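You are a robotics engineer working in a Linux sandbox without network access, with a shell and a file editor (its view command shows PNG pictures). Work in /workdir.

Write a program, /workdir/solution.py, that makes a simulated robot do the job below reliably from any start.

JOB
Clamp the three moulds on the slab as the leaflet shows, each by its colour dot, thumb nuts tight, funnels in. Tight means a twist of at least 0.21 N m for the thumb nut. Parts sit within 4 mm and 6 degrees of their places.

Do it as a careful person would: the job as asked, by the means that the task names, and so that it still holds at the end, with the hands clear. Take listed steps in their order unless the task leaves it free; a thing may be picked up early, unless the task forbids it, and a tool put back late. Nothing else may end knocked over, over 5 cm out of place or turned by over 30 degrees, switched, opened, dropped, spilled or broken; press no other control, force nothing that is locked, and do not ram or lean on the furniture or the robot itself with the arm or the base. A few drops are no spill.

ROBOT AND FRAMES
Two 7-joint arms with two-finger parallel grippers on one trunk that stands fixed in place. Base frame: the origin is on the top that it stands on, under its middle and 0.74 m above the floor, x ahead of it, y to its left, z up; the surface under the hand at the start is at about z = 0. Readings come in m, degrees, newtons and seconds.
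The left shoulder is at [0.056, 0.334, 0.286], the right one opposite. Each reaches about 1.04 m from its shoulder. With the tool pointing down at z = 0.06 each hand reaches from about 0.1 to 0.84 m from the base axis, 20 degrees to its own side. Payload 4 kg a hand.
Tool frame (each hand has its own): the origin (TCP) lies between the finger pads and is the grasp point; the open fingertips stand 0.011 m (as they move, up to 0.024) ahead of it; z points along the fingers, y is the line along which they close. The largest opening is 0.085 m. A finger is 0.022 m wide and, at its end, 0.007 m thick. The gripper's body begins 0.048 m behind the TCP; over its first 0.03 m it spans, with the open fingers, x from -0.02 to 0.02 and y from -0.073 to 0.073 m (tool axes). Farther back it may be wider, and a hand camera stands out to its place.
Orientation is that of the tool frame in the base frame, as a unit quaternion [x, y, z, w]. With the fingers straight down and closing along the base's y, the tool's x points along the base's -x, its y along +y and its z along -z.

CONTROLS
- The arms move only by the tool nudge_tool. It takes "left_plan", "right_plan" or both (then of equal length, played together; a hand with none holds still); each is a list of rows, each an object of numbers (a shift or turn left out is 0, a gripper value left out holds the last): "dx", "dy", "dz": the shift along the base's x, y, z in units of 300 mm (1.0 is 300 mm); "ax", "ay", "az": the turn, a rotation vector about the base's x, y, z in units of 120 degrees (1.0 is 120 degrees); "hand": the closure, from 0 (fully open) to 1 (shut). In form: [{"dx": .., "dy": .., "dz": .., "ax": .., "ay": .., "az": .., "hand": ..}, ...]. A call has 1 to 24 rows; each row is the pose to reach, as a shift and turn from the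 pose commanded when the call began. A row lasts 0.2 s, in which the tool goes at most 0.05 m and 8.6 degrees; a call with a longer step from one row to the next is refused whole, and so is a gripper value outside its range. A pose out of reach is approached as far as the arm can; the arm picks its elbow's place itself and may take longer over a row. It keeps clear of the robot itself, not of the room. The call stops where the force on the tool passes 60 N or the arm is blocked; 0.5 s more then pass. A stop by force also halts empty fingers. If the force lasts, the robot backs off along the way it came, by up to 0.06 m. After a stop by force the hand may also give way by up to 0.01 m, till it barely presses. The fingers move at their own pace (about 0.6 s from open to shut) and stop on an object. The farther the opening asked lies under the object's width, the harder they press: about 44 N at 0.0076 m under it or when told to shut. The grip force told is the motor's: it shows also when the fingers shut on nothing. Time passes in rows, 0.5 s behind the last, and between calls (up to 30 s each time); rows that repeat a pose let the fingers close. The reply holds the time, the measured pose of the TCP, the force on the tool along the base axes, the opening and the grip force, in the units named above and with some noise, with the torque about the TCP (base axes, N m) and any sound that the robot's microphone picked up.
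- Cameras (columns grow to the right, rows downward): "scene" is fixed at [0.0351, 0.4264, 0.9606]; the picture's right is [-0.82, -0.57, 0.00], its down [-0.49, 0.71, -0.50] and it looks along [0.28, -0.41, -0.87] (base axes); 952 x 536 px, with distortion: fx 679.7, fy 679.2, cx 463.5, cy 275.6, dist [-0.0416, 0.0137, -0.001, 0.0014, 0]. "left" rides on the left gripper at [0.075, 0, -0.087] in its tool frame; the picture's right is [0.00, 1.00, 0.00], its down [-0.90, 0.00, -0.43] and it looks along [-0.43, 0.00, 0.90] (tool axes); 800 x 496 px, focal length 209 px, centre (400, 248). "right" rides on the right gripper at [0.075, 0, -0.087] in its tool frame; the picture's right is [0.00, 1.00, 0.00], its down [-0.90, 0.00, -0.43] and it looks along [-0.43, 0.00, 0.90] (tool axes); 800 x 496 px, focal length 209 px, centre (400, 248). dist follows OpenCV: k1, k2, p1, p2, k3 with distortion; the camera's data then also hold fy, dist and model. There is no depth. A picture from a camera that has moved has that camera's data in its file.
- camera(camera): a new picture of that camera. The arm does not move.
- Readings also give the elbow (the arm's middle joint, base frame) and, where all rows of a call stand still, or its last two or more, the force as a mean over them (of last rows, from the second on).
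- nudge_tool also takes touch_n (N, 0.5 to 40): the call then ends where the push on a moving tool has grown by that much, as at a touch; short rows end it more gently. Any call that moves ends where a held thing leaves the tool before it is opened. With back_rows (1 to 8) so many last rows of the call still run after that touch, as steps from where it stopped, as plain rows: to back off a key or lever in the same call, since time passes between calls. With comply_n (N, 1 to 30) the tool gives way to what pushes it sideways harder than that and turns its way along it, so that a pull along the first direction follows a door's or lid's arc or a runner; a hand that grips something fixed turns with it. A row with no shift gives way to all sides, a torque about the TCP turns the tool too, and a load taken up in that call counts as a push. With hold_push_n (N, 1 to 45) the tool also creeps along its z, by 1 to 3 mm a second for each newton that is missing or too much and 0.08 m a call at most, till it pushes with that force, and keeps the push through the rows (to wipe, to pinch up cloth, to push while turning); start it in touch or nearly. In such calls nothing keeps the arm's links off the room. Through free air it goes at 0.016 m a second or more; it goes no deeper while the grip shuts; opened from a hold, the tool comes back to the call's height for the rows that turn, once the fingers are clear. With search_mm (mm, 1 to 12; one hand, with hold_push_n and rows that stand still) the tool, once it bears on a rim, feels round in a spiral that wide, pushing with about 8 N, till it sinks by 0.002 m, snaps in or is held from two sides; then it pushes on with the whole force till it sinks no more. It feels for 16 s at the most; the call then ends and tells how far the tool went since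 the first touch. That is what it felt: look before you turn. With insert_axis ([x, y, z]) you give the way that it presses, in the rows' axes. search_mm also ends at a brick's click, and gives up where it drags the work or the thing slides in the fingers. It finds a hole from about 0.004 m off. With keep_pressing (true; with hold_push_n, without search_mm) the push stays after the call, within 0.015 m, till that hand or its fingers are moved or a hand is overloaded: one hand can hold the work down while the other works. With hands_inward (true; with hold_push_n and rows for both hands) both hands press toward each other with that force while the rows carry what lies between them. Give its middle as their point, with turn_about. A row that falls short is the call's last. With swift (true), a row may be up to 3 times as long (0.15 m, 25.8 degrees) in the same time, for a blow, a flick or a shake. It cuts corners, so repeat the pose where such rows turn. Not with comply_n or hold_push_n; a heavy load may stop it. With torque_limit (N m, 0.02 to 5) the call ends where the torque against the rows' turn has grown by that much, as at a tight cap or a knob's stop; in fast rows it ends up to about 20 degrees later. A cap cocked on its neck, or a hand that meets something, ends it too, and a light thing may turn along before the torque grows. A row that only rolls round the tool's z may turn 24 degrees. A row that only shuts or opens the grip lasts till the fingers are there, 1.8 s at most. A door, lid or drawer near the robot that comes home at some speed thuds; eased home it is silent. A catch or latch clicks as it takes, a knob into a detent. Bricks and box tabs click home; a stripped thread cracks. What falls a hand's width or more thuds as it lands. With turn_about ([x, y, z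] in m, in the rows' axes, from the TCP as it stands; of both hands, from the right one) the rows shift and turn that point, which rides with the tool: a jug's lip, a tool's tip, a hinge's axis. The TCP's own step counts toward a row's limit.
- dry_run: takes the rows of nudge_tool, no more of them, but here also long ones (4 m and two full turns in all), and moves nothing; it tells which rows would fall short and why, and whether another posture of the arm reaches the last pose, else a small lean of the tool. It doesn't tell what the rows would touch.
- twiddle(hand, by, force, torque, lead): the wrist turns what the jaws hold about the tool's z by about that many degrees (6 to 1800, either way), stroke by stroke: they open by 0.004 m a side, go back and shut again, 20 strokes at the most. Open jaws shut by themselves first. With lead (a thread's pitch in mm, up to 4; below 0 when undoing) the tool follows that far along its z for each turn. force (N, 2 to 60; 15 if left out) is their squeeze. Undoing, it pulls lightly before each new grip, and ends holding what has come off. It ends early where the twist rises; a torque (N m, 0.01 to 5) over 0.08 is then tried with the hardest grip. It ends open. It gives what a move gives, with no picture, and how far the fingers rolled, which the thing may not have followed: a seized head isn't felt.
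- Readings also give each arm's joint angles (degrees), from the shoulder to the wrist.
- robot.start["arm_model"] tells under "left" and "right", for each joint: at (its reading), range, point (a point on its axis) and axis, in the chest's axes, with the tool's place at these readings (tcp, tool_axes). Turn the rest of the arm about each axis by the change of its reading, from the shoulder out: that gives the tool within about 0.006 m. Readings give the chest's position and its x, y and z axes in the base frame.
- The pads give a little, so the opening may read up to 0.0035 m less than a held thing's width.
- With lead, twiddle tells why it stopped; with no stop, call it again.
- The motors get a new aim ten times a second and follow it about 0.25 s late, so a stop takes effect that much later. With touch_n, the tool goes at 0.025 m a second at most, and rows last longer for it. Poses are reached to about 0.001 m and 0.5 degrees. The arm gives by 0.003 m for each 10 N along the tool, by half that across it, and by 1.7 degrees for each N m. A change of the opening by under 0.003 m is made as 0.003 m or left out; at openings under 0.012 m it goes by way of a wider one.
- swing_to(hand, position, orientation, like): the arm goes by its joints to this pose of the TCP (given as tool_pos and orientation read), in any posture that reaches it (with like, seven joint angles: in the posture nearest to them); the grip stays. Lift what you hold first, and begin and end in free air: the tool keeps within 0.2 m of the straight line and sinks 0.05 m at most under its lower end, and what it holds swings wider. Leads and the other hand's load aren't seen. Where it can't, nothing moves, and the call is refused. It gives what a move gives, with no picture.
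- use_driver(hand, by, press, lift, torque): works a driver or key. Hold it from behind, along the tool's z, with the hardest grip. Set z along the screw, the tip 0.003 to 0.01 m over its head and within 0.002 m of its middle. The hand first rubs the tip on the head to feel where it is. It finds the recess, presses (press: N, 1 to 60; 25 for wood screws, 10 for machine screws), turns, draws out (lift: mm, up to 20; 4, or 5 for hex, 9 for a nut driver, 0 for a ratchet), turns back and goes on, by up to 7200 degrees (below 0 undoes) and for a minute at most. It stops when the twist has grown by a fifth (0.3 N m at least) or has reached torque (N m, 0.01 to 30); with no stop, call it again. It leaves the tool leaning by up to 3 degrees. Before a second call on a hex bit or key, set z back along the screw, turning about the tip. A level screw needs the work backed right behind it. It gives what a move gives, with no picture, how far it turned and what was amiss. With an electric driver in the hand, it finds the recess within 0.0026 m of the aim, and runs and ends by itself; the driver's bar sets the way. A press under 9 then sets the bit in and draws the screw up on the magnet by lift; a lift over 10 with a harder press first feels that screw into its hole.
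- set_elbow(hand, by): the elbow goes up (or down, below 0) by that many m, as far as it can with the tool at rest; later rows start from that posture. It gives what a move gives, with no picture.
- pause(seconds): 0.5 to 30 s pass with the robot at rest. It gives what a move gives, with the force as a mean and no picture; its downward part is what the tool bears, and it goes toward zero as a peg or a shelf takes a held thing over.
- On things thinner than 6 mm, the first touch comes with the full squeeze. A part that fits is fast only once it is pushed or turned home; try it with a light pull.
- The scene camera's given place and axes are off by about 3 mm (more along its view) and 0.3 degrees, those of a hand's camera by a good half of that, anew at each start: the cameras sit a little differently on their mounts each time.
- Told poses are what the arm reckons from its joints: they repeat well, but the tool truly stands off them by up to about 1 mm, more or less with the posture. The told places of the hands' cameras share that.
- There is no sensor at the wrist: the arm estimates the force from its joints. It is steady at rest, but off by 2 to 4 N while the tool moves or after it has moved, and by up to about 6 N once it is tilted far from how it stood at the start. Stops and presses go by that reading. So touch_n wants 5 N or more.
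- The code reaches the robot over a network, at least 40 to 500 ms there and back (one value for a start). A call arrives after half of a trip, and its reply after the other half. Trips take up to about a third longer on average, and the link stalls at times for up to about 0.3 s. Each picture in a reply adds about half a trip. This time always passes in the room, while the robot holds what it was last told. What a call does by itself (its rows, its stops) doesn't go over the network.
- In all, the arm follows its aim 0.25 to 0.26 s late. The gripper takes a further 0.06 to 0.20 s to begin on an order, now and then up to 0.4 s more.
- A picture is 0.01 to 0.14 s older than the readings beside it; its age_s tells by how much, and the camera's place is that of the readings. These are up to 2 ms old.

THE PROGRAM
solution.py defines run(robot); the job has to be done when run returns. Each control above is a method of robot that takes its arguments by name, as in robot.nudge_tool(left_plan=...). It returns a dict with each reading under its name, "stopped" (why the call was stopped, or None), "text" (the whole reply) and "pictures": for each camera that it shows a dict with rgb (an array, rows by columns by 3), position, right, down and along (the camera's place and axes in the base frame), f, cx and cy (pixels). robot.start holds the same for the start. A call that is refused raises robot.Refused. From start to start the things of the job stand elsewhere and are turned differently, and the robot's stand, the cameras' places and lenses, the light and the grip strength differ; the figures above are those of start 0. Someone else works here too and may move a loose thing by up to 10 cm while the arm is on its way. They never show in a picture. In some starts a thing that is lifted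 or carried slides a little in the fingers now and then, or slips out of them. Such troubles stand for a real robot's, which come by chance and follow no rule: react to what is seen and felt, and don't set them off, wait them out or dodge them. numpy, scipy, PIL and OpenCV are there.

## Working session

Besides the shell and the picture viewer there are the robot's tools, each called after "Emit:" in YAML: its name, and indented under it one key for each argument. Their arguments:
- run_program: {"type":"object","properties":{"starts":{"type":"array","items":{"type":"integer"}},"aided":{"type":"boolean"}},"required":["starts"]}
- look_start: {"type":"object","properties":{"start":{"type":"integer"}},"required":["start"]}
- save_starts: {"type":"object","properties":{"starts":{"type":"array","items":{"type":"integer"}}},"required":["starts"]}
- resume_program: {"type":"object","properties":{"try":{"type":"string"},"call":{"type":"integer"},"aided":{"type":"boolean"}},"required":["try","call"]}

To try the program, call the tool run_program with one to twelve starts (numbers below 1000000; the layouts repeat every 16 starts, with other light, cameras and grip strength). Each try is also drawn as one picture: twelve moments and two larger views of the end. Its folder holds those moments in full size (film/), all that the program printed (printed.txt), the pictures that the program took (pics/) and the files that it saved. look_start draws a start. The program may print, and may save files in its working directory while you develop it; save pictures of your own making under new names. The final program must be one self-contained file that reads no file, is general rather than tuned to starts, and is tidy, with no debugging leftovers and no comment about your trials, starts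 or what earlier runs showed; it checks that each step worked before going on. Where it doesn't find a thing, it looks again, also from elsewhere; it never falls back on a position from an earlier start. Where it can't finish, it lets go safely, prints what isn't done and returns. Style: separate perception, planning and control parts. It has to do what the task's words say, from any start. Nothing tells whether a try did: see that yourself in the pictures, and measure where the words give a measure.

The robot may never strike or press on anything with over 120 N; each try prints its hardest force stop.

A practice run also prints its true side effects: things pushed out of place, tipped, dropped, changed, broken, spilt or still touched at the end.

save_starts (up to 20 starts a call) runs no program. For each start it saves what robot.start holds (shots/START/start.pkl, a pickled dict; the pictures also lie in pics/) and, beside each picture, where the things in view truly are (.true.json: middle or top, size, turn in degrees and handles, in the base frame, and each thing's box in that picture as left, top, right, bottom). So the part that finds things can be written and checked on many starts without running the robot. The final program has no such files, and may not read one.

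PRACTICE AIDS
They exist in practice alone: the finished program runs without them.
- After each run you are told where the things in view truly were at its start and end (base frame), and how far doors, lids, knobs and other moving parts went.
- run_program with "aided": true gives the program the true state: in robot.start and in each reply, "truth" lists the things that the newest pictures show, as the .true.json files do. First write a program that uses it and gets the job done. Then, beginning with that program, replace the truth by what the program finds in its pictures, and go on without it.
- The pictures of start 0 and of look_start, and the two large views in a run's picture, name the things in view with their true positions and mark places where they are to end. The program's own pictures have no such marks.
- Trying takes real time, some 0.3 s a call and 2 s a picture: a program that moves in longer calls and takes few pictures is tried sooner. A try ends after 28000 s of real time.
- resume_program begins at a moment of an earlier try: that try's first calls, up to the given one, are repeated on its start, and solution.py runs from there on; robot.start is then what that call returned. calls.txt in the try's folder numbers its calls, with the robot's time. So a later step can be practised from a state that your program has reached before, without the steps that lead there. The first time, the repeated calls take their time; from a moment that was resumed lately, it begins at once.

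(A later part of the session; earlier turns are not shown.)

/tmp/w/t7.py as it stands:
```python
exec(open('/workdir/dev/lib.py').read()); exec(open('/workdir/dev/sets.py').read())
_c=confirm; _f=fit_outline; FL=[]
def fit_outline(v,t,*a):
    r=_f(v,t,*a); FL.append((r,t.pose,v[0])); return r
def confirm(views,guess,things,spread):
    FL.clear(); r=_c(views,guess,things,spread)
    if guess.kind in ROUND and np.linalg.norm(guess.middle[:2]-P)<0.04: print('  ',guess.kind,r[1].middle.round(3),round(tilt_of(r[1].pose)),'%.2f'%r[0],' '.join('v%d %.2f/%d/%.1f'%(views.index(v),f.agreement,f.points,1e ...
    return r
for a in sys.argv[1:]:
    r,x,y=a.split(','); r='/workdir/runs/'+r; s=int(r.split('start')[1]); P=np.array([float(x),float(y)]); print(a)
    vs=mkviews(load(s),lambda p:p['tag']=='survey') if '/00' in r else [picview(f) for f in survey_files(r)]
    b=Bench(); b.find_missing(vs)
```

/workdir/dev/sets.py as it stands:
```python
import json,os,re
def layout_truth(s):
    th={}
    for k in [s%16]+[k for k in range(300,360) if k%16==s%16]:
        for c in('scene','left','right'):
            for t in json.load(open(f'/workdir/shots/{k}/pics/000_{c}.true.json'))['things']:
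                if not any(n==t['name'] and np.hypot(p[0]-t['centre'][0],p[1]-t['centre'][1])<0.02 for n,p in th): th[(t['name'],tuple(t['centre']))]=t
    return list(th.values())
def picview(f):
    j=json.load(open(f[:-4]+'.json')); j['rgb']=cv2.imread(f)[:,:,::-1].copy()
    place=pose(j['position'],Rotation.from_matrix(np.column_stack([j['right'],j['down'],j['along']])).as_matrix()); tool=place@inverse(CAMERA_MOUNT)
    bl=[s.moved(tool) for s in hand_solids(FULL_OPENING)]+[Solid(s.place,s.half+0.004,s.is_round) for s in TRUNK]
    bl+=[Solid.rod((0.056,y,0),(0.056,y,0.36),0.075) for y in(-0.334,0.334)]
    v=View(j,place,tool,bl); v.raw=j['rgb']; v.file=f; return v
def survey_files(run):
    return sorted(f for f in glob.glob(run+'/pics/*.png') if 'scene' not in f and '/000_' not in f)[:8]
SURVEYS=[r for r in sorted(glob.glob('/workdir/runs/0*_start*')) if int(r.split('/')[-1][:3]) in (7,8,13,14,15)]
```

```bash
cd /workdir; cat src/70_job.py src/36_fallen.py src/50_control.py
```

```text
# ============================================================================
# The job
# ============================================================================

MOST_TROUBLES, MOST_TRANSFERS = 9, 80  # for one step, and for the whole job


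def leaflet_steps(bench):
    """The leaflet's steps in their order, each as a part's kind, its colour and its seat."""
    slab = bench.one("slab")
    yield "frame", "", Seat(slab, turns_of(shift(z=FRAME_FOOT), 2), STUD_TOP - FRAME_FOOT)
    frame = bench.one("frame")
    for colour, x in zip(bench.dots, STATIONS):
        sense = np.sign(frame.pose[:3, 0] @ slab.pose[:3, 0])
        yield "block", colour, Seat(frame, turns_of(shift(sense * x), 2), RAIL, RAIL)
    for colour in bench.dots:
        yield "cover", colour, Seat(bench.one("block", colour), turns_of(shift(z=BLOCK), 2), PIN)
    yield "bar", "", Seat(slab, turns_of(shift(z=BAR_TOP - BAR), 2), STUD_TOP - BAR_TOP + BAR)
    for x in (-STUD_X, STUD_X):
        yield "nut", "", Seat(slab, turns_of(shift(x, 0, BAR_TOP), 12), STUD_TOP - BAR_TOP)
    for x in STATIONS:
        yield "funnel", "", Seat(bench.one("bar"), turns_of(shift(x, 0, BAR - SPOUT), 12), SPOUT)


def next_step(bench):
    """The first step whose seat has no part fitted in it, or None."""
    for kind, colour, seat in leaflet_steps(bench):
        if not any(thing.fitted and seat.bears(thing) for thing in bench.all(kind, colour)):
            return kind, colour, seat
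    return None


def funnels_on(bench, thing):
    """The loose funnels that stand or lie on a part."""
    below = thing.solids()[0]
    return [funnel for funnel in bench.all("funnel") if not funnel.fitted and thing.kind == "bar"
            and below.gap(funnel.corners * [1, 1, 0] + below.place[2, 3] * Z).min() < 0.004]


def holder_seat(bench, funnel):
    """The holder's free holes."""
    holder, others = bench.one("holder"), [other for other in bench.all("funnel") if other is not funnel]
    if holder is None:
        raise Moved("the holder is not where it was")
    free = [x for x in STATIONS if all(np.linalg.norm((other.middle - apply(holder.pose, x * X))[:2]) > 0.04 for other in others)]
    if not free:
        raise Moved("the holder has no free hole")
    return Seat(holder, [place for x in free for place in turns_of(shift(x, 0, HOLDER - SPOUT), 12)], SPOUT)


def work_on(fitter, kind, colour, seat):
    """Do the next thing that a step needs: find its part, clear it, turn it or seat it."""
    bench = fitter.bench
    for lost in [part for part in bench.missing() if part in bench.last_seen]:
        fitter.search(*lost)
    things = [thing for thing in bench.all(kind, colour) if not thing.fitted]
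    if not things:
        fitter.search(kind, colour)
        if all(thing.fitted for thing in bench.all(kind, colour)):
            raise Trouble(f"the {f'{colour} {kind}'.strip()} is not to be found")
        return
    things = [thing for thing in things if seat.bears(thing)] or sorted(things, key=seat.distance)
    if things[0].studied and kind != "nut" and (place := seat.filled_by(things[0])) is not None:
        things[0].pose, things[0].fitted = place, True
        return
    if in_the_way := funnels_on(bench, things[0]):
        things, seat = in_the_way[:1], holder_seat(bench, in_the_way[0])
    fitter.carry_out(*fitter.plan(things, seat))


def assemble(fitter):
    bench, troubles, is_stale = fitter.bench, [], True
    for _ in range(MOST_TRANSFERS):
        try:
            if is_stale:
                fitter.take_stock()
            if not bench.dots:
                raise Moved("the slab and its dots are not to be found")
            is_stale, step = False, next_step(bench)
            if step is None:
                fitter.check_funnels()
                return
            work_on(fitter, *step)
        except Trouble as trouble:
            print(trouble)
            LOG("TROUBLE", trouble)
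            with suppress(Trouble):
                fitter.recover()
            troubles.append(sum(thing.fitted for thing in bench.things))
            if troubles.count(troubles[-1]) >= MOST_TROUBLES:
                return
            is_stale = isinstance(trouble, Moved) or troubles.count(troubles[-1]) % 3 == 0


def run(robot):
    fitter = Fitter(robot)
    assemble(fitter)
    for arm in fitter.arms.values():
        with suppress(Trouble):
            fitter.park(arm)
    undone = [f"{colour} {kind}".strip() for kind, colour in PARTS if kind in GRIPS]
    for thing in fitter.bench.things:
        if thing.fitted:
            undone.remove(thing.name)
    print("Not fitted: " + ", ".join(undone) if undone else "The moulds are clamped and the funnels are in.")
BRASS = ("yellow", "wood")  # what the boss under a nut is taken for


class FallenFinder:
    """Finds one part that may lie any way up, on the table or on other parts, from its silhouettes."""

    def __init__(self, views, area, known, kind, colour):
        self.views, self.area, self.known = views, area, known
        self.thing = Thing(kind, np.eye(4), colour, studied=True)
        self.signs = [self.sign_map(view) for view in views]

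    def sign_map(self, view):
        """A picture that is 1 where the part may show, below 0 where it does not and 0 where that cannot be told."""
        labels, materials = view.open_labels, (self.thing.material, AKIN.get(self.thing.material))
        own = is_among(labels, *materials)
        signs = np.where(own, 1.0, np.where(is_among(labels, "table"), -1.0, -0.4))
        for thing in sorted(self.known, key=lambda thing: thing.kind != "slab"):
            region = region_of(view, thing.solids(), 0.003) & own
            if thing.kind == "slab" and self.thing.material == "grey" and region.any():
                shade = np.log(view.image.mean(2) + 4)
                contrast = (shade - np.median(shade[region])) * (1 if self.thing.kind == "funnel" else -1)
                inner = region_of(view, thing.solids()[:1], -0.002) & ~region_of(view, thing.solids()[1:], 0.003)
                region &= ~region_of(view, solids_of([other for other in self.known if other.fitted]), -0.001)
                signs[region] = np.where(contrast > 0.3, inner, -0.4)[region]
            elif thing.material in materials or thing.kind == "leaflet":
                signs[region] = 0.5 if thing.kind in SOFT and thing.colour == self.thing.colour else -0.1  # the halves stack
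        if self.thing.kind == "nut":
            alike = region_of(view, solids_of([thing for thing in self.known if thing.material != "grey"]), 0.003)
            signs[is_among(labels, *BRASS) & ~alike & (cv2.dilate(np.uint8(signs == 1), np.ones((11, 11))) > 0)] = 1
        return cv2.GaussianBlur(np.float32(np.where(labels == UNSEEN, 0, signs)), (0, 0), 0.8)

    def sample(self, view, signs, points):
        pixels = np.where(view.depth(points)[..., None] > 0.03, view.project(points), -9).astype(np.float32)
        return cv2.remap(signs, pixels, None, cv2.INTER_LINEAR)

    def spots(self):
        """The likeliest places for the part, as poses at its middle."""
        if self.thing.kind in LONG:
            top, spots = TopView(self.views, self.area), []
            backdrops = [material for material in MATERIALS if material not in AKIN]
            for height in (0.008, 0.03, 0.05, 0.075):
                solids = [solid.moved(shift(z=height - 0.008)) for solid in self.thing.shape.solids]
                spots += [shift(z=height) @ place for place in top.match(self.thing.material, (height,), solids, range(0, 180, 4), 2, backdrops)]
            return spots
        points = np.stack([grid(self.area, 0.004, height) for height in np.arange(0.012, 0.11, 0.01)], 2)
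        votes = np.array([self.sample(view, signs, points.reshape(len(points), -1, 3)) for view, signs in zip(self.views, self.signs)])
        votes = (votes.sum(0) / (np.abs(votes).sum(0) + 1)).reshape(points.shape[:3])
        core, around = (ndimage.uniform_filter(votes, (cells, cells, 1)) for cells in (5, int(self.thing.shape.size[0] / 0.004) * 2 - 1))
        votes, spots = core - np.maximum(around, 0) - points[..., 2], []
        while len(spots) < 5 and votes.max() > 0.1:
            spots.append(points.reshape(-1, 3)[votes.argmax()])
            votes[np.linalg.norm((points - spots[-1]) * [1, 1, 0.6], axis=3) < 0.03] = 0
        return list(map(pose, spots))

    def coverage(self, middles, rotations):
        """For each pose, the share of the part's usual silhouette that lies on its own pixels, less that beside them."""
        shape, matrices = self.thing.shape, rotations.as_matrix().transpose(0, 2, 1)
        points = (shape.surface[:, :3] - shape.size[2] / 2 * Z) @ matrices + middles[:, None]
        patches = shape.surface[:, 3:] @ matrices
        total = 0
        for view, signs in zip(self.views, self.signs):
            facing = np.maximum((patches * unit(view.eye - middles)[:, None]).sum(2), 0)
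            total += (facing * self.sample(view, signs, points)).sum(1)
        usual = np.linalg.norm(shape.surface[:, 3:], axis=1).sum() / 4
        sunk = np.maximum(-0.001 - points[..., 2].min(1), 0)  # into the table, and into the mould's other half
        for other in [other for other in self.known if other.kind in SOFT and other.colour == self.thing.colour]:
            sunk += 3 * np.maximum(0.008 - other.bounds().gap(middles), 0)
        return total / len(self.views) / usual - 30 * sunk - 2 * middles[:, 2]

    def settle(self, spot, rest, freedom):
        """The pose near a spot and a way to lie that covers the part's pixels best; freedom is for turns about its axes."""
        random, shape = np.random.default_rng(0), self.thing.shape
        is_long = self.thing.kind in LONG
        yaws = Rotation.from_euler("z", yaw_of(spot) + random.uniform(-1, 1, (600, 1)) * (3 if is_long else 180), degrees=True)
        rotations, middles = yaws * Rotation.from_matrix(rest[:3, :3]), np.tile(spot[:3, 3], (600, 1))
        for scale in (1, 0.7, 0.5, 0.4, 0.3, 0.2, 0.15, 0.1):
            turns = random.normal(0, scale, (600, 3)) * freedom * np.radians((18, 3, 2) if is_long else (15, 15, 15))
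            rotations = rotations * Rotation.from_rotvec(turns)
            middles = middles + random.normal(0, 0.006 * scale, (600, 3))
            best = np.argsort(-self.coverage(middles, rotations))[:20].repeat(30)
            rotations, middles = rotations[best], middles[best]
        return pose(middles[0], rotations[0].as_matrix()) @ shift(z=-shape.size[2] / 2)

    def judge(self, place):
        """Fit a rough pose to the edges; returns a merit and the thing."""
        thing = replace(self.thing, pose=place)
        solids = solids_of([other for other in self.known if distance(other.pose, place) < 0.3])
        turns = (6, 1, 1) if thing.kind in LONG else (6, 6, 15 if thing.kind == "nut" else 6)
        for _ in range(2):
            fit = fit_outline(self.views, thing, solids, spread_of(2.5, 2.5, 2.5, *turns), thing.pose @ shift(z=thing.shape.size[2] / 2))
            thing.pose = fit.pose
        coverage = self.coverage(thing.middle[None], Rotation.from_matrix(thing.pose[None, :3, :3]))[0]
        if fit.points < 25 or fit.agreement < GOOD_AGREEMENT or coverage < 0.15 or self.overspill(thing) > 0.2:
            return 0.0, thing
        return fit.agreement + coverage, thing

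    def overspill(self, thing):
        """Above zero if the part's colour goes on all round it, as on some larger thing."""
        ring = circle(np.linalg.norm(thing.shape.size) / 2 + 0.002, 32)
        return np.mean([self.sample(view, signs, apply(along(view.eye - thing.middle, thing.middle), ring)[None])
                        for view, signs in zip(self.views, self.signs)])

    def guesses(self, *hints):
        """A merit and a thing for each likely place or hinted pose, the best first; the merit is 0 where no outline fits."""
        ways = [(rest, X + Y + Z) for rest in RESTS[self.thing.kind] if quarter_turns(rest) < 2 or self.thing.kind in ("frame", "funnel")]
        results = [max((self.judge(self.settle(spot, *way)) for way in [(np.eye(4), Z)] + ways), key=lambda result: result[0])
                   for spot in self.spots()] + [self.judge(hint) for hint in hints]
        guesses = []
        for merit, thing in sorted(results, key=lambda result: -result[0]):
            if all(np.linalg.norm(thing.middle - other.middle) > 0.04 for _, other in guesses):
                guesses.append((merit, right_way_up(self.views, thing)))
        return guesses


def right_way_up(views, thing):
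    """Turn a part whose outline is the same both ways up so that it agrees with the look of its faces."""
    height = {"block": BLOCK, "nut": NUT + 0.0048}.get(thing.kind, thing.shape.size[2])
    flipped = replace(thing, pose=thing.pose @ shift(z=height) @ turn(X, 180))
    if thing.kind == "bar":
        return min((thing, flipped), key=lambda option: tilt_of(option.pose))
    if thing.kind == "nut":
        return max((thing, flipped), key=lambda option: brass_share(views, option) + 0.15 * (tilt_of(option.pose) < 45))
    if thing.kind in SOFT:
        hollow_on_top = hollowness(views, thing) - hollowness(views, flipped)
        return flipped if hollow_on_top * (1 if thing.kind == "block" else -1) < 0 else thing
    return thing


def brass_share(views, nut):
    """How much of the brass boss under a nut shows where it should."""
    ring = circle(1.0, 16)
    points = apply(nut.pose, np.vstack([0.006 * ring - 0.0005 * Z, 0.0085 * ring + 0.002 * Z]))
    shown = [view.labels_at(points[None])[0][view.shows(points, nut.solids(), 0.0)] for view in views]
    return is_among(np.concatenate(shown), *BRASS).sum() / (sum(map(len, shown)) + 8)


def hollowness(views, thing, radius=0.0095):
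    """Above zero if the top of a mould half is hollow out to a radius, below zero if it is flat, zero if it is unseen."""
    inner, rim = (apply(thing.pose, circle(size, 24) + thing.shape.size[2] * Z) for size in (radius, 0.0175))
    total = 0.0
    for view in views:
        facing = unit(view.eye - inner[0]) @ thing.pose[:3, 2]
        if facing > 0.15 and view.shows(rim).mean() > 0.7:
            total += facing ** 2 * (np.median(view.shades(rim)) - view.shades(inner).mean() - 0.18)
    return total


# ============================================================================
# Control: the arms' moves, grips and pictures
# ============================================================================

class Trouble(Exception):
    """A step did not go as planned."""


class Moved(Trouble):
    """The bench is no longer as it was last surveyed."""


class Link:
    """Passes calls to the robot and keeps its latest readings."""

    def __init__(self, robot):
        self.robot, self.readings = robot, robot.start

    def call(self, control, **arguments):
        try:
            reply = getattr(self.robot, control)(**arguments)
        except self.robot.Refused as refusal:
            raise Trouble(f"{control} was refused: {refusal}") from refusal
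        if "left_tool_pos" in reply:
            self.readings = reply
        if "left the tool" in (reply.get("stopped") or ""):
            raise Trouble("the part slipped out of the fingers")
        return reply


class Arm:
    """One arm with its gripper and its camera."""

    def __init__(self, link, side):
        self.link, self.side = link, side
        start = link.robot.start
        self.chain = Chain(start["arm_model"][side], np.array(start["chest position"]))
        self.other = self.mount_error = None
        self.bias = np.zeros(3)  # of the tool's reading against the camera's told place

    def reading(self, name):
        return self.link.readings[f"{self.side}_{name}"]

    @property
    def pose(self):
        return pose(self.reading("tool_pos") + self.bias, Rotation.from_quat(self.reading("orientation")).as_matrix())

    @property
    def joints(self):
        return np.radians(self.reading("joint angles"))

    @property
    def opening(self):
        return float(self.reading("finger_gap"))

    @staticmethod
    def row(offset=(0, 0, 0), rotation=(0, 0, 0), closure=None):
        values = np.r_[np.array(offset) / 0.3, np.array(rotation) / 120]
        row = dict(zip(("dx", "dy", "dz", "ax", "ay", "az"), map(float, values)))
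        return row if closure is None else {**row, "hand": float(closure)}

    def play(self, rows, **options):
        return self.link.call("nudge_tool", **{f"{self.side}_plan": rows}, **options)

    def nudge(self, offset=(0, 0, 0), rotation=(0, 0, 0), step=0.035, **options):
        """Shift and turn the tool; returns why it stopped early, or None."""
        offset, rotation = np.array(offset, float), np.array(rotation, float)
        count = int(max(np.linalg.norm(offset) / step, np.linalg.norm(rotation) / 7)) + 1
        calls = (count - 1) // 24 + 1
        shares = np.arange(1, -(-count // calls) + 1) / -(-count // calls) / calls
        for _ in range(calls):
            reply = self.play([self.row(share * offset, share * rotation) for share in shares], **options)
            if reply["stopped"]:
                return reply["stopped"]
        return None

    def move(self, target, step=0.035, tolerance=0.005):
        """Go straight to a pose through free air."""
        self.check_arrival(target, self.nudge(*difference(self.pose, target), step), tolerance)

    def check_arrival(self, target, stopped, tolerance):
        if stopped:
            raise Moved(f"the {self.side} arm met something ({stopped})")
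        offset, rotation = difference(self.pose, target)
        if np.linalg.norm(offset) > tolerance or np.linalg.norm(rotation) > 400 * tolerance:
            LOG("short by", D(offset, rotation), self.reading("joint angles"), self.link.readings["text"][:200])
            raise Trouble(f"the {self.side} hand did not get there")

    def swing(self, joints):
        """Go by the joints to a posture, in stages short enough to keep near the straight line."""
        start, end = self.joints, joints
        way = self.chain.forward(np.linspace(start, end, 21))[2][:, :3, 3]
        bow = np.linalg.norm(way - np.linspace(way[0], way[-1], 21), axis=1).max()
        if bow > 0.12 or way[:, 2].min() < min(way[0, 2], way[-1, 2]) - 0.025:
            self.swing((start + end) / 2)
            self.swing(end)
            return
        target = self.chain.tool_at(end)
        reply = self.link.call("swing_to", hand=self.side, position=target[:3, 3].tolist(), like=np.degrees(end).tolist(),
                               orientation=Rotation.from_matrix(target[:3, :3]).as_quat().tolist())
        self.check_arrival(target, reply["stopped"], 0.01)

    def align(self, target, tolerance=0.0003):
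        """Take out the small error that a move leaves."""
        for _ in range(3):
            offset, rotation = difference(self.pose, target)
            if np.linalg.norm(offset) < tolerance and np.linalg.norm(rotation) < 0.25:
                return
            self.nudge(offset, rotation)

    def creep(self, point, step, force=8):
        """Go straight to a point, or until the hand meets something; returns whether it did."""
        return bool(self.nudge(point - self.pose[:3, 3], step=step, touch_n=force))

    def lower(self, height, step):
        """Go straight down to a height, or until the hand meets something; returns whether it did."""
        return self.creep(np.r_[self.pose[:2, 3], height], step)

    def feel_in(self):
        """Let the held part bear lightly on a rim and feel round; returns whether it went in."""
        height = self.pose[2, 3]
        reply = self.play([self.row()] * 2, hold_push_n=8, search_mm=3, insert_axis=[0, 0, -1])
        return "it sank" in (reply["stopped"] or "") or height - self.pose[2, 3] > 0.0015

    def twiddle(self, degrees, torque):
        """Turn the nut between the jaws; returns whether its twist reached the torque, and how far it went down."""
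        reply = self.link.call("twiddle", hand=self.side, by=degrees, force=15, torque=torque, lead=1000 * LEAD)
        LOG("twiddle", reply.get("fingers rolled"), self.opening, P6(self.pose))
        return "torque asked for" in (reply["stopped"] or ""), reply.get("fingers rolled", 0) / 360 * LEAD

    def settle(self):
        self.link.call("pause", seconds=1.0)

    def set_opening(self, opening):
        if abs(opening - self.opening) > 0.001:
            self.play([self.row(closure=np.clip(1 - opening / FULL_OPENING, 0, 1))] * 2)

    def look(self):
        """A view from the hand's camera."""
        picture = self.link.call("camera", camera=self.side)["pictures"][self.side]
        axes = np.column_stack([picture[name] for name in ("right", "down", "along")])
        place = pose(picture["position"], Rotation.from_matrix(axes).as_matrix())
        tool = place @ inverse(CAMERA_MOUNT)
        self.bias = tool[:3, 3] - self.reading("tool_pos")
        blockers = [solid.moved(tool) for solid in hand_solids(self.opening)] + self.chain.blockers(self.joints)[:-1]
        blockers += self.other.chain.blockers(self.other.joints) + [Solid(s.place, s.half + 0.004, s.is_round) for s in TRUNK]
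        return View(picture, place if self.mount_error is None else place @ self.mount_error, tool, blockers)
```

```bash
cd /workdir; for s in 260 266 267; do echo "=== $s"; ls runs/022_start$s | grep '^s[0-9]'; grep -n "INJECT bar" runs/022_start$s/log.txt; n=$(grep -n "INJECT bar" runs/022_start$s/log.txt | cut -d: -f1); tail -n +$((n-3)) runs/022_start$s/log.txt | cut -c1-220 | head -24; done; cat /tmp/w/f2.py; cat /tmp/w/f4.py
```

```text
=== 260
s069.pkl
s070.pkl
s071.pkl
s072.pkl
s073.pkl
s074.pkl
s075.pkl
s076.pkl
262: 860 #423 INJECT bar 13.6 0
 856 #420 sight slab 1.00 111 d[-1.4 0.6 0.0] r[-0.0 -0.0 -0.0] [0.09 0.09 0.18 0.08 0.07 0.05]
 856 #420   pic o059
 856 #420 line up d[-0.5 -0.3 0.4] r[0.0 0.3 -0.1]
 860 #423 INJECT bar 13.6 0
 863 #425   stopped nudge_tool stopped in row 10 (right hand): the force on the tool changed by as much as was asked; the commanded pose now lies on the row's line, as far along as the tool got
 867 #428 TROUBLE injected slip
 869 #429 DROPPED bar d[283.3 61.6 160.3] r[4.9 179.7 0.7] 0.0
 869 #429 LOST bar
 888 #436 guesses [(0.0, array([0.286, 0.051, 0.071]), 2)]
 905 #442 close look bar 0.0 [0.275 0.081 0.005] 0
 905 #442   pic o060
 905 #442   pic o061
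 905 #442   pic o062
 945 #460 follow slab [(np.float64(0.94), 'd[-1.4 0.4 0.2] r[0.0 -0.1 -0.0]'), (np.float64(0.93), 'd[-1.4 0.4 0.2] r[0.0 -0.1 -0.0]')]
 945 #460 stock: missing [('bar', '')] ['pink', 'blue', 'yellow']
 945 #460 guesses [(0.0, array([0.3  , 0.062, 0.005]), 2), (0.0, array([0.223, 0.067, 0.005]), 5)]
 992 #467 close look bar 0.0 [0.276 0.013 0.007] 0
 992 #467   pic o063
 992 #467   pic o064
 992 #467   pic o065
1016 #474 close look bar 1.53 [0.281 0.02  0.028] 0
1016 #474   pic o066
1016 #474   pic o067
1016 #474   pic o068
=== 266
s080.pkl
s081.pkl
s082.pkl
s083.pkl
s084.pkl
s085.pkl
s086.pkl
s087.pkl
335: 946 #559 INJECT bar 12.0 3
 943 #556 sight slab 0.97 109 d[-0.8 -1.3 0.1] r[-0.0 0.0 -0.1] [0.09 0.1  0.2  0.07 0.08 0.05]
 943 #556   pic o076
 943 #556 line up d[-0.0 0.3 -1.0] r[-0.3 -0.2 -0.2]
 946 #559 INJECT bar 12.0 3
 949 #561   stopped nudge_tool stopped in row 9 (right hand): the force on the tool changed by as much as was asked; the commanded pose now lies on the row's line, as far along as the tool got
 952 #564 TROUBLE injected slip
 954 #565 DROPPED bar d[205.7 79.6 161.1] r[127.4 127.0 -0.4] 0.0
 954 #565 LOST bar
 970 #572 guesses [(np.float64(2.1), array([0.248, 0.077, 0.027]), 0)]
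 990 #578 close look bar 1.56 [0.247 0.078 0.028] 0
 990 #578   pic o077
 990 #578   pic o078
 990 #578   pic o079
 990 #578   state s080 there is no way to move the bar
 990 #578 TROUBLE there is no way to move the bar
1005 #580   state s081 there is no way to move the bar
1005 #580 TROUBLE there is no way to move the bar
1042 #599 follow slab [(np.float64(0.96), 'd[0.4 -0.5 -0.0] r[0.0 -0.0 -0.0]'), (np.float64(0.96), 'd[0.3 -0.5 0.0] r[0.0 -0.0 -0.0]')]
1042 #599 stock: missing [] ['pink', 'blue', 'yellow']
1042 #599   state s082 there is no way to move the bar
1042 #599 TROUBLE there is no way to move the bar
1051 #600   state s083 there is no way to move the bar
1051 #600 TROUBLE there is no way to move the bar
1058 #601   state s084 there is no way to move the bar
=== 267
s003.pkl
s004.pkl
s090.pkl
s091.pkl
s092.pkl
s093.pkl
s094.pkl
s095.pkl
s096.pkl
s097.pkl
362:1234 #612 INJECT bar 10.1 1
1232 #609 sight slab 0.99 116 d[0.0 0.8 0.1] r[0.0 -0.0 -0.0] [0.08 0.09 0.18 0.07 0.08 0.06]
1232 #609   pic o086
1232 #609 line up d[0.4 -0.6 -0.5] r[0.2 -0.0 0.1]
1234 #612 INJECT bar 10.1 1
1238 #614   stopped nudge_tool stopped in row 10 (left hand): the force on the tool changed by as much as was asked; the commanded pose now lies on the row's line, as far along as the tool got
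1241 #617 TROUBLE injected slip
1243 #618 DROPPED bar d[374.9 198.0 161.1] r[130.2 -124.1 0.5] 0.0
1243 #618 LOST bar
1258 #625 guesses [(np.float64(2.09), array([0.414, 0.2  , 0.028]), 2)]
1282 #631 close look bar 1.59 [0.414 0.2   0.028] 0
1282 #631   pic o087
1282 #631   pic o088
1282 #631   pic o089
1282 #631   state s090 there is no way to move the bar
1282 #631 TROUBLE there is no way to move the bar
1296 #633   state s091 there is no way to move the bar
1296 #633 TROUBLE there is no way to move the bar
1335 #652 follow slab [(np.float64(0.94), 'd[-0.4 5.3 -0.2] r[-0.0 -0.0 0.0]'), (np.float64(0.94), 'd[-0.4 5.3 -0.3] r[-0.0 -0.0 0.0]')]
1335 #652 LOST nut
1335 #652 stock: missing [] ['pink', 'blue', 'yellow']
1335 #652   state s092 there is no way to move the bar
1335 #652 TROUBLE there is no way to move the bar
1344 #653   state s093 there is no way to move the bar
1344 #653 TROUBLE there is no way to move the bar
exec(open('/tmp/t7.py').read().split('for s in map')[0])
def state(f):
    d=pickle.load(open(f,'rb')); b=Bench(); b.things=[Thing(*t) for t in d['things']]; b.dots=d['dots']
    c=Clutter.__new__(Clutter); c.ground=grid(WORK_AREA,c.CELL); c.heights=d['heights']; c.table=d['table']; c.measure(); b.clutter=c
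    ch={k:Chain(d['model'][k],np.array(d['chest'])) for k in('left','right')}
    return b,ch,d['parks'],d
def go(b,ch,parks,t,seat):
    out=[]
    for k in range(5):
        t0=time.time(); P=Planner(b,ch,parks,dict(parks),t); tr=P.direct(seat) or P.relay(seat)
        if tr is None: out.append('FAIL %.0fs'%(time.time()-t0)); break
        t.pose=tr.seat.pose(tr.place)
        out.append('%s w%.0f at%s c%.1f l%d/%d ->t%.0f %.0fs'%(tr.side[0],tr.grasp.width*1e3,(1e3*apply(tr.grasp.tool,finger_reach(tr.grasp.width)*Z)).round().astype(int).tolist(),tr.cost,angle(tr.pick.tool[:3,2],-Z)+.5,angle(tr.put.tool[:3,2],-Z)+.5,tilt_of(t.pose),time.time()-t0))
        if tr.seat is seat: break
        if t.kind=="bar": t.pose=pose(t.middle*[1,1,0])@turn(Z,yaw_of(t.pose))
    return '; '.join(out)
if __name__=='__main__':
  part=int(sys.argv[1]); rng=np.random.default_rng(part)
  if part==0:
    b,ch,parks,d=state('/workdir/runs/021_start245/s007.pkl'); t=b.one('frame')
    for sg in (108,-108):
        t.pose=shift(0.157,-0.018)@turn(Z,144)@resting('frame',turn(X,sg))
        print(sg,t.pose[:3,2].round(2),go(b,ch,parks,t,next_step(b)[2]),flush=True)
  for s in ((161,163,166),(168,170,172,174))[part]:
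    for ri in (1,2,3):
        b,ch,parks=bench_of(s); t=b.one('frame'); t.pose=pose(t.middle*[1,1,0])@turn(Z,yaw_of(t.pose))@resting('frame',RESTS['frame'][ri])
        print(s,ri,go(b,ch,parks,t,next_step(b)[2]),flush=True)
__name__='x'
exec(open('/tmp/w/f2.py').read())
b,ch,parks,d=state('/workdir/runs/021_start245/s007.pkl'); t=b.one('frame')
t.pose=shift(0.157,-0.018)@turn(Z,144)@resting('frame',turn(X,108))
print(go(b,ch,parks,t,next_step(b)[2]))
```

```bash
cd /workdir; s=265; n=$(grep -n "INJECT bar" runs/022_start$s/log.txt | cut -d: -f1); tail -n +$((n-3)) runs/022_start$s/log.txt | cut -c1-220 | head -40; cat /tmp/w/f1.py; cat dev/hooks.py
```

```text
 852 #488 sight slab 1.00 93 d[0.2 -1.0 -0.1] r[-0.0 0.0 0.1] [0.09 0.23 0.2  0.07 0.08 0.06]
 852 #488   pic o068
 852 #488 line up d[0.6 -0.5 0.1] r[0.1 -0.1 -0.2]
 854 #491 INJECT bar 0.0 0
 865 #497 TROUBLE injected slip
 866 #498 DROPPED bar d[263.9 -13.4 144.1] r[122.9 116.1 -16.0] 0.0
 866 #498 LOST bar
 882 #505 guesses [(0.0, array([ 0.264, -0.017,  0.073]), 1)]
 902 #511 close look bar 0.0 [ 0.264 -0.017  0.073] 0
 902 #511   pic o069
 902 #511   pic o070
 902 #511   pic o071
 939 #529 follow slab [(np.float64(0.92), 'd[-0.2 -0.6 -0.3] r[-0.1 -0.0 0.2]'), (np.float64(0.89), 'd[-0.3 -0.6 -0.3] r[-0.1 -0.0 0.2]')]
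 939 #529 stock: missing [('bar', '')] ['pink', 'blue', 'yellow']
 939 #529 guesses [(0.0, array([ 0.25 , -0.021,  0.005]), 0)]
 978 #536 close look bar 0.0 [ 0.264 -0.016  0.073] 0
 978 #536   pic o072
 978 #536   pic o073
 978 #536   pic o074
1011 #552 follow slab [(np.float64(0.95), 'd[0.9 -1.1 0.1] r[0.0 -0.0 -0.1]'), (np.float64(0.95), 'd[1.0 -1.1 0.1] r[0.0 -0.0 -0.1]')]
1011 #552 stock: missing [('bar', '')] ['pink', 'blue', 'yellow']
1011 #552 guesses [(0.0, array([ 0.26 , -0.023,  0.005]), 0), (0.0, array([ 0.263, -0.015,  0.074]), 0)]
1052 #559 close look bar 0.0 [ 0.264 -0.017  0.074] 1
1052 #559   pic o075
1052 #559   pic o076
1052 #559   pic o077
1065 #565 close look bar 0.0 [ 0.231 -0.026  0.03 ] 1
1065 #565   pic o078
1065 #565   pic o079
1065 #565   pic o080
1065 #565 TROUBLE the bar is not to be found
1103 #583 follow slab [(np.float64(0.93), 'd[0.2 -1.0 -0.4] r[-0.0 -0.0 0.3]'), (np.float64(0.93), 'd[0.2 -1.0 -0.5] r[-0.0 -0.0 0.3]')]
1103 #583 stock: missing [('bar', '')] ['pink', 'blue', 'yellow']
1103 #583 guesses [(0.0, array([ 0.245, -0.022,  0.005]), 0)]
1141 #590 close look bar 0.0 [ 0.264 -0.016  0.074] 0
1141 #590   pic o081
1141 #590   pic o082
1141 #590   pic o083
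1141 #590 TROUBLE the bar is not to be found
1179 #608 follow slab [(np.float64(0.96), 'd[0.4 -1.4 -0.2] r[-0.0 0.0 0.2]'), (np.float64(0.96), 'd[0.4 -1.4 -0.2] r[-0.0 0.0 0.2]')]
exec(open('/workdir/dev/lib.py').read()); exec(open('/workdir/dev/sets.py').read())
def views_between(run,lo,hi):
    calls=[l.split() for l in open(run+'/calls.txt')]; cams=[int(c[0]) for c in calls if c[-1]=='camera']
    pics=sorted(f for f in glob.glob(run+'/pics/*.png') if '/000_' not in f)
    return [picview(pics[i]) for i,c in enumerate(cams) if lo<=c<=hi]
def show(G): print([(round(m,2),t.middle.round(3).tolist(),round(tilt_of(t.pose))) for m,t in G],flush=True)
if __name__=='__main__':
  for run,sets in [('245',((44,53,0.32),(54,63,0.21),(64,83,None))),('234',((58,66,0.32),(67,84,None)))][int(sys.argv[1]):][:1]:
    run='/workdir/runs/021_start'+run
    things=[t for t in loadpic(run+'/o002.pkl')[1] if t.kind!='frame']
    for lo,hi,r in sets:
        t0=time.time(); views=views_between(run,lo,hi); F=FallenFinder(views,area_about([0.2,0.03],r) if r else WORK_AREA,things,'frame','')
        print(run[-3:],len(views),[(s[:3,3].round(3).tolist(),round(yaw_of(s))) for s in F.spots()]); show(F.guesses()); print(time.time()-t0)

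import pickle as _pickle
_log=open('log.txt','w'); _state={'clock':0,'n':0,'calls':0}
def LOG(*a): print('%4.0f #%d'%(_state['clock'],_state['calls']),*a,file=_log,flush=True)
def D(o,r): return 'd[%s] r[%s]'%(' '.join('%.1f'%v for v in np.array(o)*1e3),' '.join('%.1f'%v for v in r))
def P6(T): return D(*difference(np.eye(4),T))
def DRAW(view,things,tag):
    _state['n']+=1; k=2
    im=cv2.resize((255*(view.image/255).clip(0,1)**0.75).astype(np.uint8)[:,:,::-1],None,fx=k,fy=k,interpolation=cv2.INTER_CUBIC)
    for t in things:
        rows=t.shape.outline(apply(inverse(t.pose),view.eye)); P=apply(t.pose,rows[:,:3])
        ok=view.shows(P,solids_of(things,t))
        for u in view.project(P[ok]): cv2.circle(im,tuple(np.round(((u+.5)*k-.5)*4).astype(int).tolist()),4,(0,0,255),-1,shift=2)
    cv2.imwrite('o%03d_%s.jpg'%(_state['n'],tag),im[:800,250:1350])
    _pickle.dump(dict(image=view.rgb,f=view.focal,place=view.place,tool=view.tool,blockers=[(s.place,s.half,s.is_round) for s in view.blockers],things=[(t.kind,t.pose,t.colour,t.fitted) for t in things],call=_state['calls']),open('o%03d.pkl'%_state['n'],'wb'))
    LOG('  pic o%03d'%_state['n'])
_vinit=View.__init__
def _vi(self,picture,*a): _vinit(self,picture,*a); self.rgb=cv2.imencode('.png',picture['rgb'])[1]
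View.__init__=_vi
_call=Link.call
def _c(self,control,**a):
    r=_call(self,control,**a); _state['clock']=self.readings['clock']; _state['calls']+=1
    if r.get('stopped'): LOG('  stopped',control,r['stopped'])
    for w in ('leant','heard','sound','out of reach'):
        if w in r['text'] and control!='dry_run': i=r['text'].index(w); LOG('  TEXT',r['text'][max(0,i-60):i+100].replace('\n',' '))
    return r
Link.call=_c
import traceback as _tb
_work=work_on
def work_on(*a):
    try: return _work(*a)
    except (ValueError,IndexError,TypeError,AttributeError,NameError,KeyError,cv2.error) as e:
        LOG('BUG',_tb.format_exc()); raise Trouble('bug %r'%e)
def DUMP(f,tag):
    _state['n']+=1; c=f.bench.clutter
    _pickle.dump(dict(things=[(t.kind,t.pose,t.colour,t.fitted) for t in f.bench.things],heights=c and c.heights,table=c and c.table,joints={s:a.joints for s,a in f.arms.items()},openings={s:a.opening for s,a in f.arms.items()},
        parks=f.parks,held=f.held and f.bench.things.index(f.held) if f.held in f.bench.things else None,in_hand=f.in_hand,dots=f.bench.dots,model=f.arms['left'].link.robot.start.get('arm_model'),chest=f.arms['left'].link.robot.start['chest position'],tag=tag),open('s%03d.pkl'%_state['n'],'wb'))
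    LOG('  state s%03d'%_state['n'],tag if isinstance(tag,str) else tag[0])
_travel=Scout.travel
def _t(self,arm,joints):
    try: return _travel(self,arm,joints)
    except Trouble as e: DUMP(self,(str(e)[:40],arm.side,joints,_state.get('swing'))); raise
Scout.travel=_t
_plan=Fitter.plan
def _p(self,things,seat):
    try: return _plan(self,things,seat)
    except Trouble as e: DUMP(self,str(e)); raise
Fitter.plan=_p
_c2=Link.call
def _c3(self,control,**a):
    if control=='swing_to': _state['swing']=(self.readings[a['hand']+'_joint angles'],a)
    return _c2(self,control,**a)
Link.call=_c3
```

```bash
cd /workdir; python3 dev/tile.py /tmp/a.png 3 0 0 1100 800 0.55 runs/022_start260/o06[678]_search.jpg runs/022_start265/o069_search.jpg runs/022_start265/o07[01]_search.jpg; cat src/35_detection.py | sed -n 1,200p
```

```text
# ============================================================================
# Perception: finding the parts and everything else that stands on the table
# ============================================================================

WORK_AREA = ((-0.15, 1.02), (-0.85, 0.85))
CUP = 0.038  # the height of the middle of a funnel's cup
POOR_AGREEMENT, GOOD_AGREEMENT, CLOSE_AGREEMENT = 0.5, 0.6, 0.8
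SURE_AGREEMENT = {"nut": GOOD_AGREEMENT, "funnel": 0.75}  # a round outline fits fairly well in wrong poses too


def grid(area, cell, height=0.0):
    xs, ys = (np.arange(low, high, cell) for low, high in area)
    return np.stack(np.broadcast_arrays(xs[:, None], ys, height), -1)


class TopView:
    """What several views agree on about an area of the table, as seen from straight above."""

    CELL = 0.003

    def __init__(self, views, area):
        self.views, self.ground, self.layers = views, grid(area, self.CELL), {}
        self.weights = [np.linalg.norm(self.ground - view.eye, axis=2) ** -3 for view in views]

    def labels(self, heights):
        """Each view's labels at these heights over each cell."""
        for height in set(heights) - set(self.layers):
            self.layers[height] = [view.labels_at(self.ground + height * Z) for view in self.views]
        return np.stack([self.layers[height] for height in heights], 1)

    def evidence(self, material, heights, backdrops):
        """For each cell, how surely the material (None for any) fills it and how surely it lies bare, from 1 to -1."""
        labels = self.labels(heights)
        seen = (labels != UNSEEN).all(1) * np.array(self.weights)
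        bare = is_among(labels, *backdrops)
        likeness = is_among(labels, material) + 0.6 * is_among(labels, AKIN.get(material)) if material else ~bare
        filled, bare = (likeness.min(1) * seen).sum(0) / np.maximum(seen.sum(0), 1e-6), bare.any((0, 1))
        known = seen.any(0)
        return np.float32(known * (2 * filled - 1)), np.float32(known * (2 * bare * (1 - filled) - 1))

    def match(self, material, heights, solids, yaws, count, backdrops=("table",)):
        """The best places, as poses on the table, for a section through the solids at these heights."""
        filled, bare = self.evidence(material, heights, backdrops)
        radius = max(np.linalg.norm(solid.corners()[:, :2], axis=1).max() for solid in solids) + 0.015
        cells = np.arange(-int(radius / self.CELL), int(radius / self.CELL) + 1) * self.CELL
        section = np.stack(np.broadcast_arrays(cells[:, None], cells, np.mean(heights)), -1)
        scores = []
        for yaw in yaws:
            gap = np.min([solid.moved(turn(Z, yaw)).gap(section) for solid in solids], 0)
            inside, around = np.float32(gap < 0), np.float32((gap > 0.004) & (gap < 0.013))
            scores.append(cv2.filter2D(filled, -1, 0.6 * inside / inside.sum(), borderType=cv2.BORDER_CONSTANT)
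                          + cv2.filter2D(bare, -1, 0.4 * around / around.sum(), borderType=cv2.BORDER_CONSTANT))
        best, turns = np.max(scores, 0), np.argmax(scores, 0)
        peaks = np.argwhere((best == ndimage.maximum_filter(best, 9)) & (best > 0.3))
        places = []
        for peak in map(tuple, peaks[np.argsort(-best[tuple(peaks.T)])]):
            if len(places) < count and all(np.linalg.norm(self.ground[peak] - place[:3, 3]) > 0.02 for place in places):
                places.append(pose(self.ground[peak]) @ turn(Z, yaws[turns[peak]]))
        return places


def solids_of(things, *without):
    return [solid for thing in things if thing not in without for solid in thing.solids()]


def region_of(view, solids, margin, share=0.0):
    """The pixels that some solids cover, each grown by a margin and by a share of its size."""
    region = np.zeros(view.labels.shape, np.uint8)
    for solid in solids:
        corners = Solid(solid.place, solid.half + margin + share * solid.half.max(), solid.is_round).corners()
        corners = np.linspace(corners[:, None], corners, 9).reshape(-1, 3)
        corners = corners[view.depth(corners) > 0.02]
        if len(corners):
            cv2.fillConvexPoly(region, cv2.convexHull(np.rint(view.project(corners)).astype(np.int32)), 1)
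    return region > 0


def nearest_views(views, thing, solids, count=1):
    """The views that show most of the thing, and show it largest."""
    points = apply(thing.pose, thing.shape.edges[::5, :3])
    merits = np.array([view.shows(points, solids).mean() ** 2 / np.linalg.norm(view.eye - thing.middle) for view in views])
    return [views[index] for index in np.argsort(-merits)[:count] if merits[index] >= 0.4 * merits.max()]


def confirm(views, guess, things, spread):
    """Fit a guess in its best view and check it in the next best; returns a merit and the thing."""
    solids = [solid for other in things if distance(other.pose, guess.pose) < 0.3 for solid in other.solids()]
    best, *others = nearest_views(views, guess, solids, 3)
    fits = [fit_outline([best], guess, solids, spread)]
    if fits[0].points < 20 or fits[0].agreement < POOR_AGREEMENT:
        return 0.0, guess
    thing = Thing(guess.kind, fits[0].pose, guess.colour)
    fits += [fit_outline([view], thing, solids, np.minimum(spread, spread_of(2, 2, 1, 1, 1, 2))) for view in others]
    strays = [0] + [np.linalg.norm(replace(thing, pose=fit.pose).middle - thing.middle) for fit in fits[1:]]
    merits = [fit.agreement - 30 * max(stray - 0.003, 0) * (thing.kind in ROUND) for fit, stray in zip(fits, strays)]
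    return np.average(merits, weights=[fit.points for fit in fits]), thing


def pour_hole_score(views, thing):
    """Above zero for the narrow hole of a cover, below zero for the wide cavity of a block."""
    view = nearest_views(views, thing, ())[0]
    inner, middle, outer = (view.shades(apply(thing.pose, circle(radius, 24) + thing.shape.size[2] * Z)).mean()
                            for radius in (0.003, 0.0095, 0.0175))
    return (middle - inner) - 2 * (outer - middle)


def supports_under(point, things, play=0.003):
    """The heights at which a funnel standing about at this point may have its foot, the table's first."""
    heights = [0.0]
    for thing in things:
        x, y = apply(inverse(thing.pose), point)[:2]
        if thing.kind in ("bar", "holder") and (np.abs([x, y]) < thing.shape.size[:2] / 2 + play).all():
            top, to_hole = thing.pose[2, 3] + thing.shape.size[2], min(np.hypot(x - station, y) for station in STATIONS)
            heights += [top] + [top - SPOUT] * int(top > SPOUT and to_hole < play + 0.003)
    return heights


def lying_funnel(cup, yaw, tilt=LYING_TILT):
    return pose(cup) @ turn(Z, yaw) @ turn(Y, tilt) @ shift(z=-CUP)


class Finder:
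    """Finds the parts that are still missing in some views of an area."""

    def __init__(self, views, area, known):
        self.views, self.top, self.things = views, TopView(views, area), list(known)

    def find(self, wanted):
        """The things found for a list of kinds and colours."""
        known = len(self.things)
        for kind, heights, step in (("slab", (0.003, 0.018), 4), ("frame", (0.007,), 3),
                                    ("bar", (0.006,), 3), ("holder", (0.003, 0.024), 5)):
            if (kind, "") in wanted:
                self.find_long(kind, heights, step)
        for colour in COLOURS:
            self.find_mould_halves(colour, [kind for kind in ("block", "cover") if (kind, colour) in wanted])
        self.find_greys([kind for kind, _ in wanted if kind in ("nut", "funnel")])
        return self.things[known:]

    def is_taken(self, guess):
        """Whether a thing that looks like it is already known to be there."""
        alike = [thing for thing in self.things if thing.material in (guess.material, AKIN.get(guess.material))]
        return any(thing.bounds().gap(guess.middle) < 0.008 for thing in alike)

    def ranked(self, guesses, spread):
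        results = [confirm(self.views, guess, self.things, spread) for guess in guesses if not self.is_taken(guess)]
        return sorted((result for result in results if result[0] > POOR_AGREEMENT), key=lambda result: -result[0])

    def find_long(self, kind, heights, step):
        places = self.top.match(Thing(kind, np.eye(4)).material, heights, SHAPES[kind].solids, range(0, 180, step), 3)
        flips = (0, 180) if kind == "slab" else (0,)
        guesses = [Thing(kind, place @ turn(Z, flip)) for place in places for flip in flips]
        self.things += [thing for _, thing in self.ranked(guesses, spread_of(5, 5, 1, 0.2, 0.2, 2))[:1]]

    def find_mould_halves(self, colour, kinds):
        if not kinds:
            return
        places = self.top.match(colour, (0.003, 0.02), SHAPES["cover"].solids, range(0, 180, 15), 4)
        halves = []
        for place in places:
            guesses = [Thing("block", place @ turn(Z, yaw), colour) for yaw in (0, 90)]
            halves += self.ranked(guesses, spread_of(3, 3, 1, 0.2, 0.2, 8))[:1]
        halves = [thing for _, thing in sorted(halves, key=lambda half: -half[0])[:len(kinds)]]
        scores = [pour_hole_score(self.views, thing) for thing in halves]
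        for thing, score in zip(halves, scores):
            thing.kind = "cover" if score > (np.mean(scores) if len(halves) == 2 else 0) else "block"
            if thing.kind in kinds:
                self.things.append(thing)

    def find_greys(self, kinds):
        """Nuts and funnels; a funnel may stand, sit in the holder or lie on its side."""
        if not kinds:
            return
        disc, backdrops = [Solid.rod((0, 0, 0), (0, 0, 0.1), 0.014)], ("table", "wood", "brown")
        low, high, higher = (self.top.match("grey", heights, disc, (0,), len(kinds) + 4, backdrops)
                             for heights in ((0.012, 0.02), (0.032, 0.043), (0.044, 0.055)))
        results = []
        if "nut" in kinds:
            guesses = [Thing("nut", place @ turn(Z, yaw)) for place in low for yaw in (0, 30)]
            results += self.ranked(guesses, spread_of(3, 3, 1, 0.2, 0.2, 10))
        if "funnel" in kinds:
            guesses = [Thing("funnel", shift(z=height) @ place) for place in high + higher
                       for height in supports_under(place[:3, 3], self.things, 0.008)]
            results += self.ranked(guesses, spread_of(4, 4, 1, 0.2, 0.2, 0.2))
            guesses = [guess for place in low for guess in self.lying_guesses(place)]
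            results += self.ranked(guesses, spread_of(4, 4, 2, 3, 3, 12))
        kinds = list(kinds)
        for _, thing in sorted(results, key=lambda result: -result[0]):
            if thing.kind in kinds and not self.is_taken(thing) and self.has_its_shade(thing):
                kinds.remove(thing.kind)
                self.things.append(thing)

    def lying_guesses(self, place):
        """The three likeliest ways for a funnel to lie at a place."""
        spine = [(0.003, 0), (0.008, 0), (0.013, 0), (0.02, 0.008), (0.03, 0.014), (0.041, 0.016)]
        body = np.array([(0, side * radius, z) for z, radius in spine for side in (-1, 0, 1)])
        beyond = np.array([(0, side * radius, z) for z, radius in ((0.01, 0.011), (0.02, 0.017), (0.054, 0.008)) for side in (-1, 1)])
        cup = 0.019 + min(max(supports_under(place[:3, 3], self.things)), BAR)
        poses = [lying_funnel(apply(place @ turn(Z, yaw), (back, 0, cup)), yaw)
                 for yaw, back in itertools.product(range(0, 360, 15), (0.002, 0.007))]
```

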